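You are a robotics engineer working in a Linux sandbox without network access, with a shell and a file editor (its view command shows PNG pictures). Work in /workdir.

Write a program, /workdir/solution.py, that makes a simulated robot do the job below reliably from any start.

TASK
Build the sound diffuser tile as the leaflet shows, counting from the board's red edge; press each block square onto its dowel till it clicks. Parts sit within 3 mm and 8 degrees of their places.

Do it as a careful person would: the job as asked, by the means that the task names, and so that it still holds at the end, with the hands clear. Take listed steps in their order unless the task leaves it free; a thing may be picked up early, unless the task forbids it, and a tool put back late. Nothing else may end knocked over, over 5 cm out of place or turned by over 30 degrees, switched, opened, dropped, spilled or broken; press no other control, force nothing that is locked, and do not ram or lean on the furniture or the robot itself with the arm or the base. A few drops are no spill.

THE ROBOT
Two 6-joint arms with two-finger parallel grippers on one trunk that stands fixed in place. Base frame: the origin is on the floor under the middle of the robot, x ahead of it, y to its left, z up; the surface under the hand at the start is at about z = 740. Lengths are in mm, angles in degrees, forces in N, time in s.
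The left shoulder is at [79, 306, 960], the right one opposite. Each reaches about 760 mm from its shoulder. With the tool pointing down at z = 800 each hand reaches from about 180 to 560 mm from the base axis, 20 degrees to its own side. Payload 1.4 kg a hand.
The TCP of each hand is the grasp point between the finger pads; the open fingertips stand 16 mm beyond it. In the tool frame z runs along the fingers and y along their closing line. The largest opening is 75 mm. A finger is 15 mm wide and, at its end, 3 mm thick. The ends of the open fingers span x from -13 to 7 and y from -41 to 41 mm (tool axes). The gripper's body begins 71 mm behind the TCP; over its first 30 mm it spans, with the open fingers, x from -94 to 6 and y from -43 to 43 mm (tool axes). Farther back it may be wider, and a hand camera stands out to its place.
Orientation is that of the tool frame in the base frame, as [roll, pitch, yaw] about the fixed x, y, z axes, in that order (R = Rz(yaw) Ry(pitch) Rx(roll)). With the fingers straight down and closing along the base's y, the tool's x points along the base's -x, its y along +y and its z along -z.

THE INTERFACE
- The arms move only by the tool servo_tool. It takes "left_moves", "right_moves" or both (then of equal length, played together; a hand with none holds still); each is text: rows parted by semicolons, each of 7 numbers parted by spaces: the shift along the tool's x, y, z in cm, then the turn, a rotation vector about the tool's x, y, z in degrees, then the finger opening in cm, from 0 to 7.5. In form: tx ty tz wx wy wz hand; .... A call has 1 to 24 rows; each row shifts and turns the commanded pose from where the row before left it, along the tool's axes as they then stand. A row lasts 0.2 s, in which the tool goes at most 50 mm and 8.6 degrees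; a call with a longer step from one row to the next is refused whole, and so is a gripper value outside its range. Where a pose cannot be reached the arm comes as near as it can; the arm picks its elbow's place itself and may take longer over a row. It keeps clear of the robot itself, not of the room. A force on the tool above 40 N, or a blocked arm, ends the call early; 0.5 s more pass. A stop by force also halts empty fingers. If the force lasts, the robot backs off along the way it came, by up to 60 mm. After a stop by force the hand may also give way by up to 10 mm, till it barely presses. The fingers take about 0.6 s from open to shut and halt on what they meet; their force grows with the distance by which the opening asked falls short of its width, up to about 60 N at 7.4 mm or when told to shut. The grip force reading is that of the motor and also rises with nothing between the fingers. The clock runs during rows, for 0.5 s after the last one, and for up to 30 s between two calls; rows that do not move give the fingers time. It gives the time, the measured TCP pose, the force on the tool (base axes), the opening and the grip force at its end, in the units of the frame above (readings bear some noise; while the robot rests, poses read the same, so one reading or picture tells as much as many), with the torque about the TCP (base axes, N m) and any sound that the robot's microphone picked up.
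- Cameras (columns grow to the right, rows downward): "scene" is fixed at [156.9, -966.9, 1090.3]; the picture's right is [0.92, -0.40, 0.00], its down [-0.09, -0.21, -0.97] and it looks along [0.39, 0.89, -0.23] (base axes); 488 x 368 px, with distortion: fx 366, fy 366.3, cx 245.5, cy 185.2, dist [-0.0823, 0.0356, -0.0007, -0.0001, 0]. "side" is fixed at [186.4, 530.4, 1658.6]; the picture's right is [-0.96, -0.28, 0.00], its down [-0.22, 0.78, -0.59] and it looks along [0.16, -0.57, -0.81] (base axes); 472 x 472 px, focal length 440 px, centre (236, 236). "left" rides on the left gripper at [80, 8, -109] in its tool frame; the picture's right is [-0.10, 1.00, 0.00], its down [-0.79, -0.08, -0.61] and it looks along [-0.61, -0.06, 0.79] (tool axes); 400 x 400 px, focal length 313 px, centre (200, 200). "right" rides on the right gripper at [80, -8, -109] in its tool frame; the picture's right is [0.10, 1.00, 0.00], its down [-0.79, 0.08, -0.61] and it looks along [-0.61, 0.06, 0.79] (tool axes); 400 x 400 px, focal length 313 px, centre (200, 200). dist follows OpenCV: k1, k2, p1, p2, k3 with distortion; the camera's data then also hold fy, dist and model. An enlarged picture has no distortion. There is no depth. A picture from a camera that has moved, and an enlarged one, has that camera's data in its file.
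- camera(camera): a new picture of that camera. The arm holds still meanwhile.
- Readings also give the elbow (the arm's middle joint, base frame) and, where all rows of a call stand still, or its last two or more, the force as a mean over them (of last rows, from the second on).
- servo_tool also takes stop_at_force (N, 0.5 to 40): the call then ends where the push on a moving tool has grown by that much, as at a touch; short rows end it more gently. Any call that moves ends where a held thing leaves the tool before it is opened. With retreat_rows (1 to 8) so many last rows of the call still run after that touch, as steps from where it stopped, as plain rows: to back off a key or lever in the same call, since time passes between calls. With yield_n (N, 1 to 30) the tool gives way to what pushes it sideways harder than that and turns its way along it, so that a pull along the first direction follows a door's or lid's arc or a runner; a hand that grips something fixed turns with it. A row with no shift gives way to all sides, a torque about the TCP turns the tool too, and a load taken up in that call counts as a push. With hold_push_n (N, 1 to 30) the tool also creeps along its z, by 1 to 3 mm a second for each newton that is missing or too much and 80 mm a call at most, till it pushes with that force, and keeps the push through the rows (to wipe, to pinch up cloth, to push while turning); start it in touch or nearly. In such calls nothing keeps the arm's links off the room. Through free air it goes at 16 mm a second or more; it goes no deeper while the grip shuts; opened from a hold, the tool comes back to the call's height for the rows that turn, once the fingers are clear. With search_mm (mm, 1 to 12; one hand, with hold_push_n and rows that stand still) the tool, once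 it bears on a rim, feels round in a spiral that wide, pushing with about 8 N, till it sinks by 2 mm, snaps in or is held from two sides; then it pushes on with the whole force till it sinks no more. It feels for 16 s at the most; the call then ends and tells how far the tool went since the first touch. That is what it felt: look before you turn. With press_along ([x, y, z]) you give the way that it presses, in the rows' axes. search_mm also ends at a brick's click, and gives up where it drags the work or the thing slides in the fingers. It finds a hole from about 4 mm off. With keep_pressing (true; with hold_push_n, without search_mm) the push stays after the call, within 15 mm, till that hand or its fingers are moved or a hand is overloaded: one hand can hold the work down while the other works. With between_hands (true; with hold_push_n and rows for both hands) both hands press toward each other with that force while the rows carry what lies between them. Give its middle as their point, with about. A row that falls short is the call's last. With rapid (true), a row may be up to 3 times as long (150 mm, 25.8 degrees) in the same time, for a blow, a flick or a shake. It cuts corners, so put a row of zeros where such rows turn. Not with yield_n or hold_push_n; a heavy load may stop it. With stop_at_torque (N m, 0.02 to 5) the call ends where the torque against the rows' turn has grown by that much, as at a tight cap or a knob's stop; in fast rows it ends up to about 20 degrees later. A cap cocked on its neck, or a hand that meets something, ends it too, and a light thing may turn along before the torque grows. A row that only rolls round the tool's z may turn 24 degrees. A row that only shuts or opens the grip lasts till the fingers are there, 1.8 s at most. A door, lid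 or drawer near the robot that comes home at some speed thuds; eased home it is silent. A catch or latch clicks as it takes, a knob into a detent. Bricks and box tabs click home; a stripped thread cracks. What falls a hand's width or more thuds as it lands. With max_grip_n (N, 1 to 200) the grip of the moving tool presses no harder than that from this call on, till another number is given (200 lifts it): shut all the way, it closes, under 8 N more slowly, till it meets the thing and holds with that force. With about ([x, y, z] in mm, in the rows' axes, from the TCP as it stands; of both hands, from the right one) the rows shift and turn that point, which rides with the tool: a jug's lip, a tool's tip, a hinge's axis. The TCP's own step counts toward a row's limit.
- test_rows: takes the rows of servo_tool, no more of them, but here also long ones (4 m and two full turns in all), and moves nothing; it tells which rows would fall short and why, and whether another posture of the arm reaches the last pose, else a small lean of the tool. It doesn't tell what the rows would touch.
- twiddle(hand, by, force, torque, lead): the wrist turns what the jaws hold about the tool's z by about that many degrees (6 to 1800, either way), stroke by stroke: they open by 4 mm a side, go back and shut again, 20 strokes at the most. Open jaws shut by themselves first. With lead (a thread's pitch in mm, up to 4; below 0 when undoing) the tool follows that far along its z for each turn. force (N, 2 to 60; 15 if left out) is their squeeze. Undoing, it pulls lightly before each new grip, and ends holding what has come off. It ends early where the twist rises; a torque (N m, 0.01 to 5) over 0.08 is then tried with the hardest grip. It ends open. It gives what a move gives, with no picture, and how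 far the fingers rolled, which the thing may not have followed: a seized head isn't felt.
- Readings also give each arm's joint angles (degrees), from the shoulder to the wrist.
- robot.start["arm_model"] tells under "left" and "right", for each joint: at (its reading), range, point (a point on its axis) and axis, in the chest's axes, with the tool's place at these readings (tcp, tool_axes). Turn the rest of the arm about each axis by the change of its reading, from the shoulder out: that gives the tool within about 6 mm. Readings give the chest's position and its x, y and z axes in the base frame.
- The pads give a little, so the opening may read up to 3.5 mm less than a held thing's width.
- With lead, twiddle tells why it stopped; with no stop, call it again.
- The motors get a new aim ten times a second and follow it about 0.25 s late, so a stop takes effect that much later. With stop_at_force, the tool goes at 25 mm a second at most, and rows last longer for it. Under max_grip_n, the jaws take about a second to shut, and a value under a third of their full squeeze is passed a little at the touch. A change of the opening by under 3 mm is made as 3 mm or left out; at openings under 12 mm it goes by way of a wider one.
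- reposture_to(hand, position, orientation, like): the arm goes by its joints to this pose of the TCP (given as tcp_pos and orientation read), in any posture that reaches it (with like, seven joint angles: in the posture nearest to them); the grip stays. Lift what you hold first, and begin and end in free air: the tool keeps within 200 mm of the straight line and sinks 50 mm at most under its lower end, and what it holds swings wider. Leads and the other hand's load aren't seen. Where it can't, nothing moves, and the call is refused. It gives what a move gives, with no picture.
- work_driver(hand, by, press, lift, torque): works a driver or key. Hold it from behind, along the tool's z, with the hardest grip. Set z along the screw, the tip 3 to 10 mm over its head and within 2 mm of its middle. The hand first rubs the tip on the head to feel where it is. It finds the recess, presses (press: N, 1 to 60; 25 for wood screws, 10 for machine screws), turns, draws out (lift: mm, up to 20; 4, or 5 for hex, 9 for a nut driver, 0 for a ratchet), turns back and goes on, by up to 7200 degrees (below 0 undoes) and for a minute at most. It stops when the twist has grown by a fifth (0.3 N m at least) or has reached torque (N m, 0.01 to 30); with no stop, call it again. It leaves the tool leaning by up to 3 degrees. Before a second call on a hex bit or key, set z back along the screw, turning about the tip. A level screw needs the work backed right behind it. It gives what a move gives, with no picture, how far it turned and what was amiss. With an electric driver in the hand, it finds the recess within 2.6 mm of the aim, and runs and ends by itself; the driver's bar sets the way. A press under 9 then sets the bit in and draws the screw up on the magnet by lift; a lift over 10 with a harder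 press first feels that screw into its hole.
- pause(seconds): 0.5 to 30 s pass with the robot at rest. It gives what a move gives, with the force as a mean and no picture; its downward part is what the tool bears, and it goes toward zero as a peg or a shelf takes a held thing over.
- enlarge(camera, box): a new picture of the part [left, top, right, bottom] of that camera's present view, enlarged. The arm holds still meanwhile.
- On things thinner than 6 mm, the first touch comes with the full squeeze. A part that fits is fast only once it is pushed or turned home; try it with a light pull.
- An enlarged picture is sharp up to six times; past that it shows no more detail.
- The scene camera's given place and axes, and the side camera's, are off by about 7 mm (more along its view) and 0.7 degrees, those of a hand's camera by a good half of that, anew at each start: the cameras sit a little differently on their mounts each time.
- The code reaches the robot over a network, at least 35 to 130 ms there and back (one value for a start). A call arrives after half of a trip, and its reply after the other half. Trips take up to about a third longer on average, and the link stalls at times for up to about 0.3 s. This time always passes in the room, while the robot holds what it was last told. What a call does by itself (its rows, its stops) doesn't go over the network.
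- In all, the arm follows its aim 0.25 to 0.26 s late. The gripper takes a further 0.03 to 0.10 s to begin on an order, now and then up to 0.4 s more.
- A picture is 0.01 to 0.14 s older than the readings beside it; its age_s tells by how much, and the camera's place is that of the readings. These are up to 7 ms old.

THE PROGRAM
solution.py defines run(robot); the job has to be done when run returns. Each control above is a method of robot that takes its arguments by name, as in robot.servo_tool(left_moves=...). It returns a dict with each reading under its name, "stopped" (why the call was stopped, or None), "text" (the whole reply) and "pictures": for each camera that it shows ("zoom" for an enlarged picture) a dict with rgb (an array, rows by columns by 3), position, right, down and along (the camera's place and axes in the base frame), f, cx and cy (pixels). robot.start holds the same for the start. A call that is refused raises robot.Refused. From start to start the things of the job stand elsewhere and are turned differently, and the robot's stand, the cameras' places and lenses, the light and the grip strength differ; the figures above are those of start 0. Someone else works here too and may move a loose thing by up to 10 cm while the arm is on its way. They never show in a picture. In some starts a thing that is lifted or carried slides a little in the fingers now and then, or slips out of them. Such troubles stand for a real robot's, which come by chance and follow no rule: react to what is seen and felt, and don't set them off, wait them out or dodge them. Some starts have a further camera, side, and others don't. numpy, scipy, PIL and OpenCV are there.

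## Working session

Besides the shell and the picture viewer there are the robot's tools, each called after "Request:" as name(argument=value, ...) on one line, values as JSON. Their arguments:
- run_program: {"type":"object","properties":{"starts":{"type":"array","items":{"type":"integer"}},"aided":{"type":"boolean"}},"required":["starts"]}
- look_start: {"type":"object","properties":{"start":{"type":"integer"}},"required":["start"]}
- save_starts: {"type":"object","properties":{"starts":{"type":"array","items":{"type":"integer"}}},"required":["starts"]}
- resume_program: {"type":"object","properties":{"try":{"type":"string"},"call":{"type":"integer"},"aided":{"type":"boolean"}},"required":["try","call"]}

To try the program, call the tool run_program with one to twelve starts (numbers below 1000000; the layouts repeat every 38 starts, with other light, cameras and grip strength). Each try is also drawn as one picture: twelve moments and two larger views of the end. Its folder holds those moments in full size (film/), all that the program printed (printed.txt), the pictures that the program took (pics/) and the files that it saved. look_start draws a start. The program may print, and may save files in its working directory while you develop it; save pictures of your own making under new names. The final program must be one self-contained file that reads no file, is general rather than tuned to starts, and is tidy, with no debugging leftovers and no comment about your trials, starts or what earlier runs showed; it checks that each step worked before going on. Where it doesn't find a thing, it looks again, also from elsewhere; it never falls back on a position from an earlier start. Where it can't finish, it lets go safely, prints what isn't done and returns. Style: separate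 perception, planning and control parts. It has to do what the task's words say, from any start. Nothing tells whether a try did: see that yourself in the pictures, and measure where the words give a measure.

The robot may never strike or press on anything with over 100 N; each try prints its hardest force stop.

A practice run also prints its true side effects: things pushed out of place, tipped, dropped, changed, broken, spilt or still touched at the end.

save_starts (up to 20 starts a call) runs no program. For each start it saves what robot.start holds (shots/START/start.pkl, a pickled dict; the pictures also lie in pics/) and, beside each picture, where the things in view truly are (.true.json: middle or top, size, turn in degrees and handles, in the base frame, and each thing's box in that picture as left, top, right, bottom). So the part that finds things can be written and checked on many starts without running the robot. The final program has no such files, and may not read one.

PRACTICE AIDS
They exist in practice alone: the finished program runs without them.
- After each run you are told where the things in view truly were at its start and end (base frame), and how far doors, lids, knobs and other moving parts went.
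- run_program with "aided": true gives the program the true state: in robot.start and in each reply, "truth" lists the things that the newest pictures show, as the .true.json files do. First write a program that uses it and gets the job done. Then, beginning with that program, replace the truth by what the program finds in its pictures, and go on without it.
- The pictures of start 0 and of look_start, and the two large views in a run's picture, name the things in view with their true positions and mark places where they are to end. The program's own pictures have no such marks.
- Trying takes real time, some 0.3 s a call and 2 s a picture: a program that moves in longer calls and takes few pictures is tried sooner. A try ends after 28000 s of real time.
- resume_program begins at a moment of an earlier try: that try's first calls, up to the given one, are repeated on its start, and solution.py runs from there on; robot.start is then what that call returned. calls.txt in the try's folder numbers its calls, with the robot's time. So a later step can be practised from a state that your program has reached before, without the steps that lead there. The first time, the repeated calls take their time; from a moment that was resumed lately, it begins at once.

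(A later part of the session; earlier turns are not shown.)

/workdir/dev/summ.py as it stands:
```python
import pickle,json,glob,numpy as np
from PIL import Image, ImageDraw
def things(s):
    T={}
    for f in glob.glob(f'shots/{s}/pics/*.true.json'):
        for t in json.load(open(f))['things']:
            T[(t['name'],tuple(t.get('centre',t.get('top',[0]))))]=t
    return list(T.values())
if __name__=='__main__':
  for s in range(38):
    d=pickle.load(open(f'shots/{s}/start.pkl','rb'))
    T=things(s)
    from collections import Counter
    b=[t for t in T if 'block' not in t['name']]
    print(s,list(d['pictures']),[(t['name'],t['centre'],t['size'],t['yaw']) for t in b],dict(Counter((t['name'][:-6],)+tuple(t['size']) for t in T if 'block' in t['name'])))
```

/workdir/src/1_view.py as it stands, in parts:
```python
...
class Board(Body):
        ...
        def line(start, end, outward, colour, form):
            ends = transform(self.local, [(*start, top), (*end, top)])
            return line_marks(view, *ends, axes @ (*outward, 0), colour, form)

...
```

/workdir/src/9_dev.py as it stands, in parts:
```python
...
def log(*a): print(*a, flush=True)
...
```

View /workdir/view/a.png

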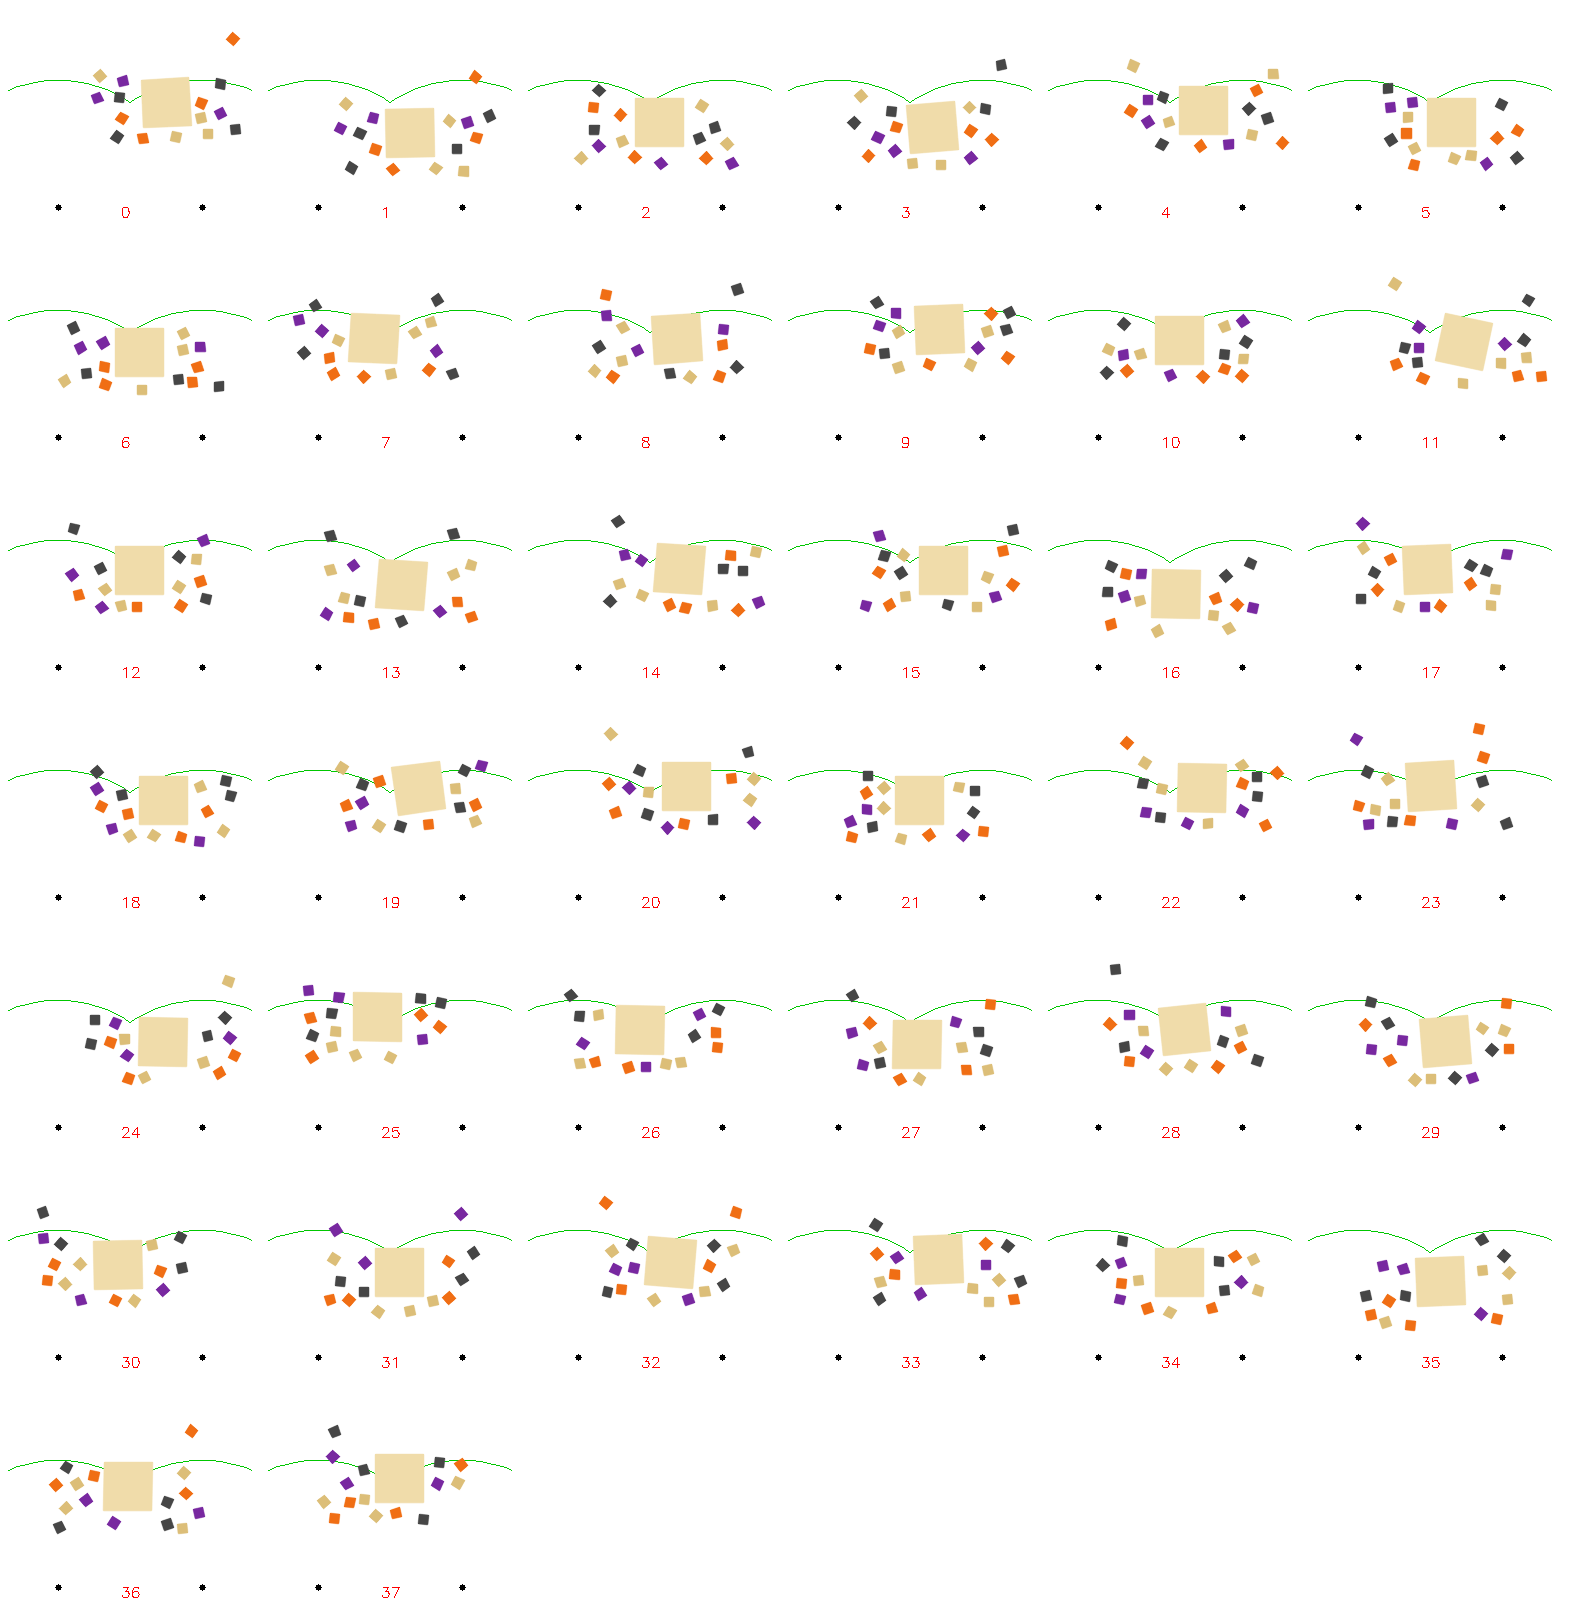

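```bash
cd /workdir; python3 - <<'E'
import pickle,numpy as np,cv2
im=np.full((6*200,6*260,3),255,np.uint8)
r=0
for s in (0,9,19):
    D=pickle.load(open(f'runs/009_start{s}/log.pkl','rb'))
    for h in ('left','right'):
        for j in range(6):
            ox,oy=j*260+130,r*200+100
            cv2.line(im,(ox-120,oy),(ox+120,oy),(200,200,200)); cv2.line(im,(ox,oy-90),(ox,oy+90),(200,200,200))
            for y in(-.5,.5): cv2.line(im,(ox-10,int(oy-y*100)),(ox+10,int(oy-y*100)),(100,100,100))
            for e in D:
                if e[0]==h and e[1] in('plain','d1'):
                    c=((0,0,255) if e[2]<400 else (255,0,0)) if e[1]=='plain' else (0,180,0)
                    cv2.circle(im,(int(ox+e[3][j]*45),int(oy-e[4][j]*100)),3,c,-1)
        r+=1
cv2.imwrite('view/a.png',im)
E
```

```text
(no output)
```

View /workdir/view/a.png

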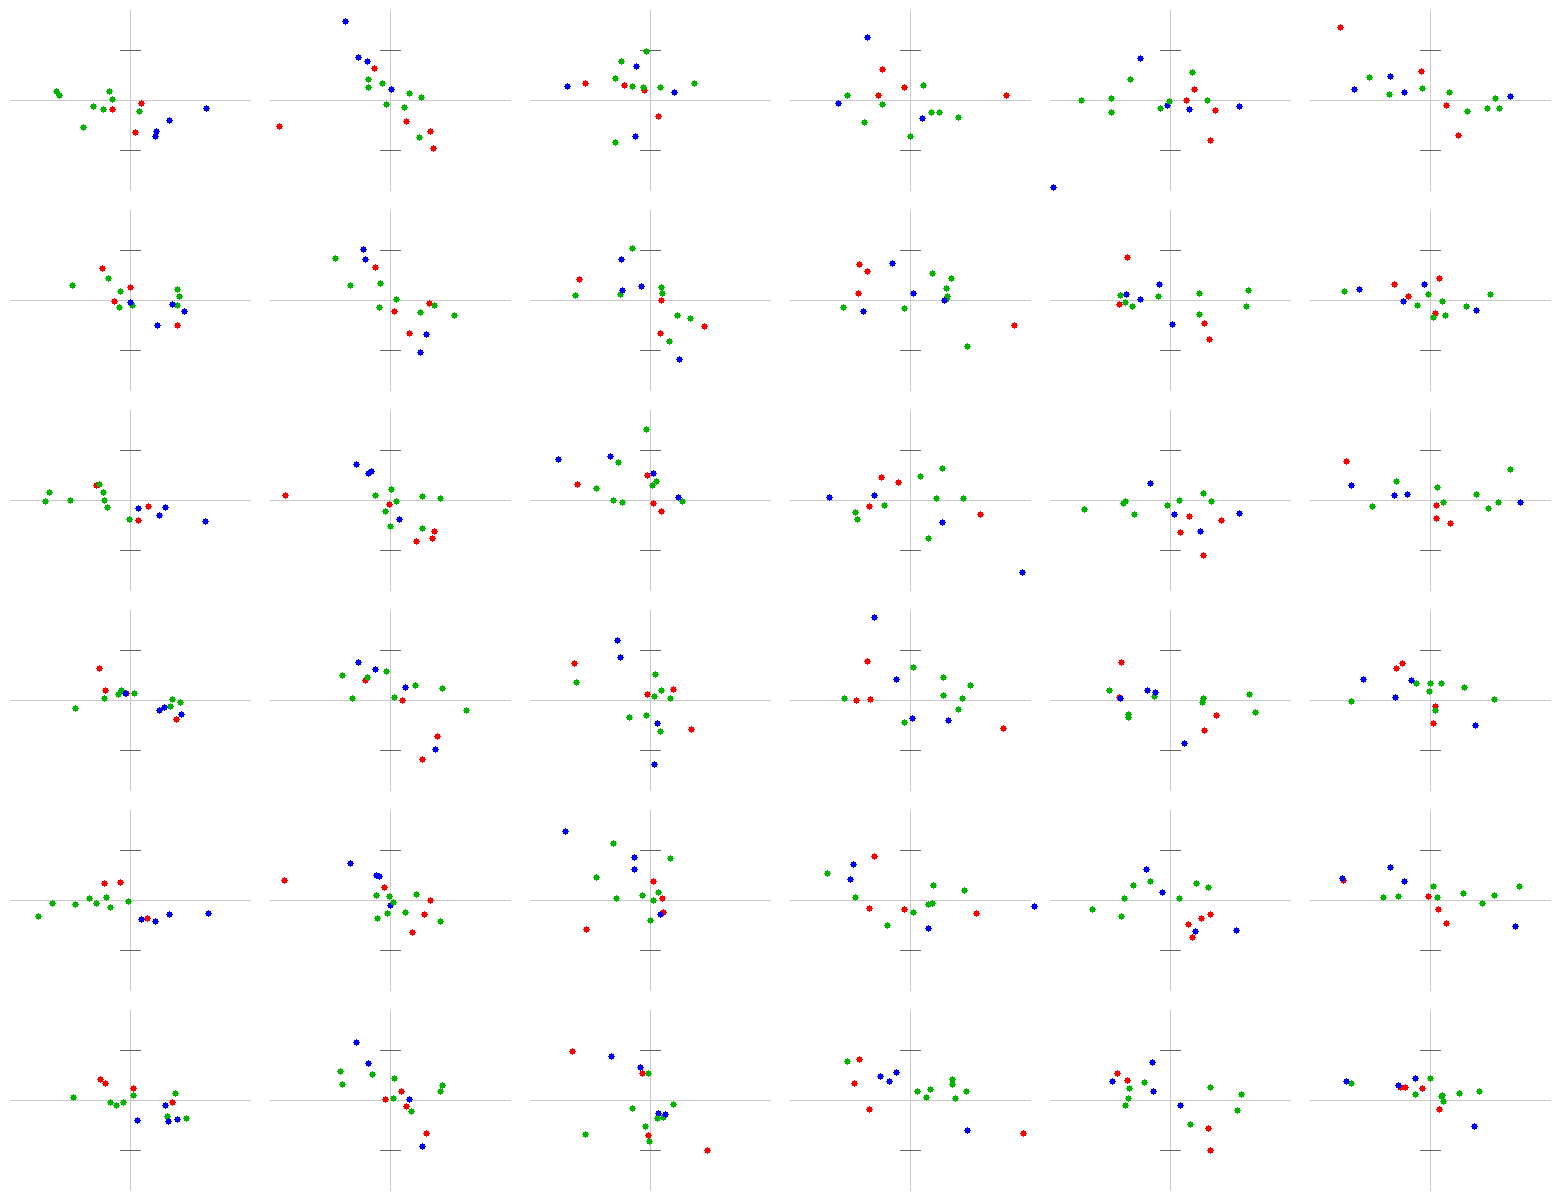

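```bash
cd /workdir; cat runs/008_start0/solution.py | head -80; head -c 5000 runs/008_start0/printed.txt; python3 - <<'E'
import sys; sys.path.insert(0,'dev')
from summ import *
R=[]
for s in range(38):
    T=things(s); b=[t for t in T if 'board' in t['name']][0]
    C=np.array([t['centre'][:2] for t in T if 'block' in t['name']])-b['centre'][:2]
    R.append([len(C),*C.min(0),*C.max(0)])
R=np.array(R); print(R.min(0),R.max(0)); print(R[:,0])
E
```

```text
import sys,pickle,time; sys.path.insert(0,'/workdir/dev')
from kin import *
np.set_printoptions(precision=1,suppress=True,linewidth=200)
h='right'
off=np.radians([0.02,0.64,0.29,2.12+.15,0.65,2.39]); Bs=pose(None,(60,-300,960)); Bm=Bs@ex([9.9,-1.15,0,-0.15,-0.69,0.03])@inv(Bs)
def true(Tr): return Bm@fk(h,ik(h,Tr)+off)
def reading(T): return fk(h,ik(h,inv(Bm)@T)-off)
def run(robot):
    tr=robot.start['truth']; B=pose(rz(np.radians(-87)),(497,-151,760)); log=[]
    S={}
    def rep(T):
        T=reading(T); S['cmd']=T
        S['r']=robot.reposture_to(hand=h,position=list(T[:3,3]),orientation=list(Rot.from_matrix(T[:3,:3]).as_euler('xyz',degrees=True)))
    def go(T,w,step=20,tag='',**kw):
        G=reading(T); d=lg(inv(S['cmd'])@G); n=int(max(1,np.ceil(np.linalg.norm(d[:3])/step),np.ceil(np.linalg.norm(d[3:])/6)))
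        rows=[lg(inv(ex(d*i/n))@ex(d*(i+1)/n)) for i in range(n)]
        r=robot.servo_tool(right_moves=';'.join(' '.join('%.4f'%x for x in [*v[:3]/10,*v[3:],w/10]) for v in rows),**kw); S['cmd']=G; S['r']=r
        show(tag,T)
    def show(tag,T):
        r=S['r']; M=read_tool(h,r); X=true(M)
        extra=[l for l in r['text'].split('\n') if not l.startswith(('left','right_','chest','clock','right joints'))]
        print(tag,r['clock'],'err',X[:3,3]-T[:3,3],lg(X@inv(T))[3:],'z%.1f'%X[2,3],'dq',np.degrees(ik(h,M)-ik(h,S['cmd'])).round(2).tolist(),'F',r[h+'_contact_force'],r[h+'_grip_width'],r[h+'_gripper_force'],extra)
    def pic(tag,near=None):
        p=robot.camera(camera=h); X=true(read_tool(h,S['r']))
        log.append(dict(h=h,tag=tag,r=S['r'],pic=p['pictures'][h],truth=p['truth']))
        b=min([t for t in p['truth'] if 'block' in t['name']],key=lambda t:np.linalg.norm(t['centre'][:2]-X[:2,3]))
        print('  pic',tag,b['centre'],b['yaw'],b['tilt'],b['foot_top_z'],[(t['centre'],t['yaw']) for t in p['truth'] if 'board' in t['name']])
    rep(tool((300,-250,950),0,15))
    for (x,y,yaw,H),cell,offs,mode in (((353,-192,-11,30),(20,-60),(0,0),'steps'),((367,-326,-2,30),(60,-20),(0,3),'steps'),((348,-54,10,55),(-20,-60),(0,0),'push'),((385,-440,10,105),(60,-60),(0,0),'search')):
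        tilt=20
        g=np.array([x,y,740+H-3.])
        go(tool([x,y,930],yaw,tilt),75,40,'above')
        go(tool(g+[0,0,40],yaw,tilt),60,20,'pre'); pic('pre')
        go(tool(g,yaw,tilt),60,10,'at')
        go(tool(g,yaw,tilt),0,10,'close'); pic('closed')
        go(tool(g+[0,0,130],yaw,tilt),0,25,'lift')
        c=(B@[*cell,H-3,1])[:3]; print('CELL',c); c[:2]+=offs
        go(tool(c+[0,0,110],3,tilt),0,30,'over'); pic('over')
        go(tool(c+[0,0,40],3,tilt),0,15,'hover'); pic('hover')
        go(tool(c+[0,0,16],3,tilt),0,8,'hover')
        if mode=='steps':
            for dz in (8,0,-10,-20,-28,-33,-38,-43,-48,-53):
                go(tool(c+[0,0,dz],3,tilt),0,4,f'dz{dz}')
                if dz in(0,): pic('x')
                if 'click' in S['r']['text'] or S['r']['stopped']: break
        else:
            T=tool(c,3,tilt)
            S['r']=robot.servo_tool(right_moves=';'.join(['0 0 0 0 0 0 0']*12),hold_push_n=30,press_along=list(-T[2,:3]),**({'search_mm':4} if mode=='search' else {})); show(mode,T)
            S['cmd']=read_tool(h,S['r']); dz=0
        pic('pressed')
        go(tool(c,3,tilt),0,8,'relax')
        go(tool(c,3,tilt),50,8,'open')
        go(tool(c+[0,0,70],3,tilt),50,20,'up'); pic('after')
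        rep(tool(c+[0,0,90],3,tilt))
    pickle.dump(dict(log=log,truth=tr),open('log.pkl','wb'))
above 2.9 err [-0.7 -0.9  0.4] [-0.   0.1 -0. ] z930.4 dq [-0.14, -0.14, 0.03, 0.21, 0.08, 0.12] F [3.3, 0.8, 0.3] 75.0 0.1 []
pre 4.9 err [-1.1  0.1  1. ] [ 0.1 -0.1 -0.1] z808.0 dq [0.09, -0.45, 0.29, 0.05, -0.02, -0.22] F [-0.3, 0.0, 0.9] 60.0 0.0 []
  pic pre [353.0, -192.0, 755.0] 79.0 0 [740.0, 770.0] [([497.0, -151.0, 756.0], -87.0)]
at 6.7 err [0.9 0.4 2.4] [ 0.1 -0.1 -0.1] z769.4 dq [-0.02, -0.4, -0.22, 0.49, 0.01, -0.12] F [-0.5, 1.3, 1.4] 60.0 0.0 []
close 7.8 err [0.5 0.6 1.9] [ 0.2 -0.2 -0.1] z768.9 dq [0.04, -0.41, 0.03, 0.13, 0.01, -0.14] F [-0.5, -0.1, 1.3] 37.2 60.0 []
  pic closed [353.0, -190.0, 755.0] 79.0 0 [740.0, 770.0] [([497.0, -151.0, 756.0], -87.0)]
lift 9.8 err [-2.7 -0.4 -3.7] [-0.1  0.5  0.1] z893.3 dq [0.09, 0.11, 0.7, -0.34, 0.07, 0.01] F [0.0, -0.8, -2.4] 37.2 59.4 []
CELL [ 438.1 -174.1  787. ]
over 11.0 err [-0.9  0.7 -0.6] [ 0.  -0.3 -0. ] z896.4 dq [0.18, -0.33, 0.64, -0.57, -0.13, -0.17] F [-1.4, 0.9, 0.8] 37.2 59.9 []
  pic over [435.0, -172.0, 883.0] 93.0 0 [868.0, 898.0] [([497.0, -151.0, 756.0], -87.0)]
hover 12.8 err [0.2 2.3 0.6] [ 0.  -0.4  0.1] z827.6 dq [0.37, -0.15, 0.13, -0.33, -0.2, -0.23] F [2.1, 0.7, 1.8] 37.2 60.5 []
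  pic hover [438.0, -172.0, 814.0] 93.0 0 [799.0, 829.0] [([497.0, -151.0, 756.0], -87.0)]
hover 14.4 err [0.6 2.2 1.5] [ 0.  -0.4  0.1] z804.5 dq [0.33, -0.21, -0.01, -0.14, -0.19, -0.2] F [3.8, 0.3, -0.3] 37.2 59.6 []
dz8 15.6 err [ 0.9 -0.4  3.5] [-0.1 -0.4 -0.2] z798.5 dq [-0.01, -0.55, -0.02, 0.24, -0.23, -0.07] F [1.1, -0.7, 2.7] 37.2 59.9 []
dz0 16.9 err [ 0.5 -0.2  2.5] [-0.3 -0.4 -0.1] z789.5 dq [0.12, -0.45, 0.07, 0.1, -0.43, -0.11] F [-2.5, -0.5, 3.6] 37.2 59.9 []
  pic x [438.0, -174.0, 776.0] 93.0 1 [761.0, 792.0] [([497.0, -151.0, 756.0], -87.0)]
dz-10 18.3 err [ 0.9 -0.2 12.1] [-0.2 -0.5 -0.1] z789.1 dq [0.07, -1.82, -0.4, 1.81, -0.35, -0.04] F [-2.1, -0.6, 6.9] 37.2 59.7 []
dz-20 19.5 err [ 0.8  0.1 20.9] [-0.2 -0.6  0. ] z787.9 dq [0.11, -3.18, -0.67, 3.35, -0.36, 0.02] F [-4.4, -1.7, 14.4] 37.2 60.2 []
dz-28 20.8 err [ 1.  -0.1 28.2] [-0.2 -0.6  0. ] z787.2 dq [0.07, -4.28, -0.97, 4.74, -0.34, 0.07] F [-4.7, -1.4, 18.0] 37.2 60.0 []
dz-33 21.8 err [ 0.8 -0.4 31.8] [-0.2 -0.5 -0. ] z785.8 dq [0.05, -4.84, -1.12, 5.58, -0.4, 0.06] F [-8.0, -2.3, 21.4] 37.2 59.9 ['heard: snap']
dz-38 22.9 err [ 0.8 -0.3 36.4] [-0.1 -0.4  0. ] z785.4 dq [-0.03, -5.56, -1.29, 6.49, -0.15, 0.14] F [-8.9, -3.2, 24.2] 37.2 60.1 []
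dz-43 23.9 err [ 0.8 -0.1 40.7] [-0.1 -0.4 -0.1] z784.7 dq [-0.0, -6.25, -1.39, 7.3, -0.19, 0.02] F [-10.0, -3.5, 26.4] 37.2 59.7 []
dz-48 25.0 err [ 0.6  0.4 44.8] [-0.1 -0.3  0. ] z783.8 dq [0.05, -6.88, -1.54, 8.17, -0.15, 0.05] F [-11.9, -3.9, 29.8] 37.2 60.2 []
dz-53 26.0 err [-0.7 -0.1 46.8] [-0.2  0.1 -0. ] z780.8 dq [0.06, -7.25, -1.6, 9.04, -0.22, -0.02] F [-11.0, -4.3, 32.1] 37.2 60.2 []
  pic pressed [438.0, -174.0, 775.0] 93.0 0 [760.0, 790.0] [([497.0, -151.0, 756.0], -87.0)]
relax 28.2 err [ 0.9 -0.   1.4] [ 0.  -0.3 -0. ] z788.4 dq [-0.02, -0.23, 0.03, -0.08, -0.06, 0.02] F [-2.5, -1.1, 1.3] 37.2 59.7 []
open 29.3 err [ 0.5 -0.1  1.2] [ 0.1 -0.2 -0.1] z788.2 dq [-0.07, -0.22, 0.08, -0.07, 0.05, -0.04] F [-1.8, -0.2, -0.4] 50.1 0.1 []
up 30.7 err [-1.3 -0.4 -6. ] [-0.   0.4  0. ] z851.0 dq [-0.04, 0.6, 0.56, -0.76, 0.11, 0.04] F [-1.5, -0.7, -2.3] 50.1 0.1 []
  pic after [438.0, -174.0, 775.0] 93.0 0 [760.0, 790.0] [([497.0, -151.0, 756.0], -87.0)]
above 33.4 err [ 0.5  0.3 -1.9] [-0.1 -0.3  0.1] z928.1 dq [0.13, -0.1, 0.59, -0.82, -0.1, -0.01] F [-0.3, 1.0, -0.7] 75.0 0.1 []
pre 35.5 err [ 0.3 -1.4  1.6] [-0.2 -0.1 -0. ] z808.6 dq [-0.18, -0.28, -0.11, 0.27, -0.12, 0.18] F [-0.6, 0.5, 1.3] 60.0 0.1 []
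  pic pre [367.0, -326.0, 755.0] -92.0 0 [740.0, 770.0] [([497.0, -151.0, 756.0], -87.0)]
at 37.3 err [ 1.2 -0.6  2.3] [-0.2 -0.1  0.1] z769.3 dq [-0.0, -0.35, -0.28, 0.51, -0.15, 0.11] F [0.3, -0.4, 1.2] 60.0 0.1 []
close 38.3 err [ 2.2 -0.9  1.8] [-0.2 -0.4  0.2] z768.8 dq [-0.06, -0.25, -0.19, 0.02, -0.09, 0.25] F [0.3, -0.6, 1.0] 37.2 60.7 []
  pic closed [367.0, -325.0, 755.0] -92.0 0 [740.0, 770.0] [([497.0, -151.0, 756.0], -87.0)]
lift 40.3 err [-1.3 -1.1 -1.7] [-0.1  0.7  0.1] z895.3 dq [-0.15, 0.45, -0.16, 0.39, -0.1, 0.25] F [-0.8, 2.3, -4.3] 37.2 59.9 []
CELL [ 480.2 -212.   787. ]
over 42.2 err [-1.1 -3.3 -0.6] [-0.  -0.2  0.2] z896.4 dq [-0.41, -0.48, 0.88, -0.58, 0.16, 0.6] F [-6.5, -1.4, -2.1] 37.2 60.2 []
  pic over [476.0, -213.0, 883.0] -87.0 0 [868.0, 898.0] [([497.0, -151.0, 756.0], -87.0)]
hover 44.0 err [-0.9 -1.6  1.9] [ 0.2 -0.2  0.2] z828.9 dq [-0.24, -0.63, 0.59, -0.26, 0.23, 0.36] F [-2.2, 0.3, 1.6] 37.2 60.2 []
  pic hover [477.0, -210.0, 816.0] -87.0 0 [801.0, 831.0] [([497.0, -151.0, 756.0], -87.0)]
hover 45.6 err [ 0.4 -0.3  1.8] [-0.  -0.3  0.2] z804.8 dq [-0.02, -0.32, 0.1, -0.03, -0.01, 0.24] F [-1.0, -0.8, 1.3] 37.2 60.0 []
dz8 46.9 err [ 1.6 -1.   4.4] [-0.3 -0.4  0.1] z799.4 dq [-0.03, -0.48, -0.32, 0.51, -0.32, 0.26] F [-1.3, -0.6, 1.0] 37.2 59.9 []
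dz0 48.1 err [ 2.8 -1.7 [  15. -181. -342.   80.  261.] [  15. -145. -251.  266.  344.]
[15. 15. 15. 15. 15. 15. 15. 15. 15. 15. 15. 15. 15. 15. 15. 15. 15. 15.
 15. 15. 15. 15. 15. 15. 15. 15. 15. 15. 15. 15. 15. 15. 15. 15. 15. 15.
 15. 15.]
```

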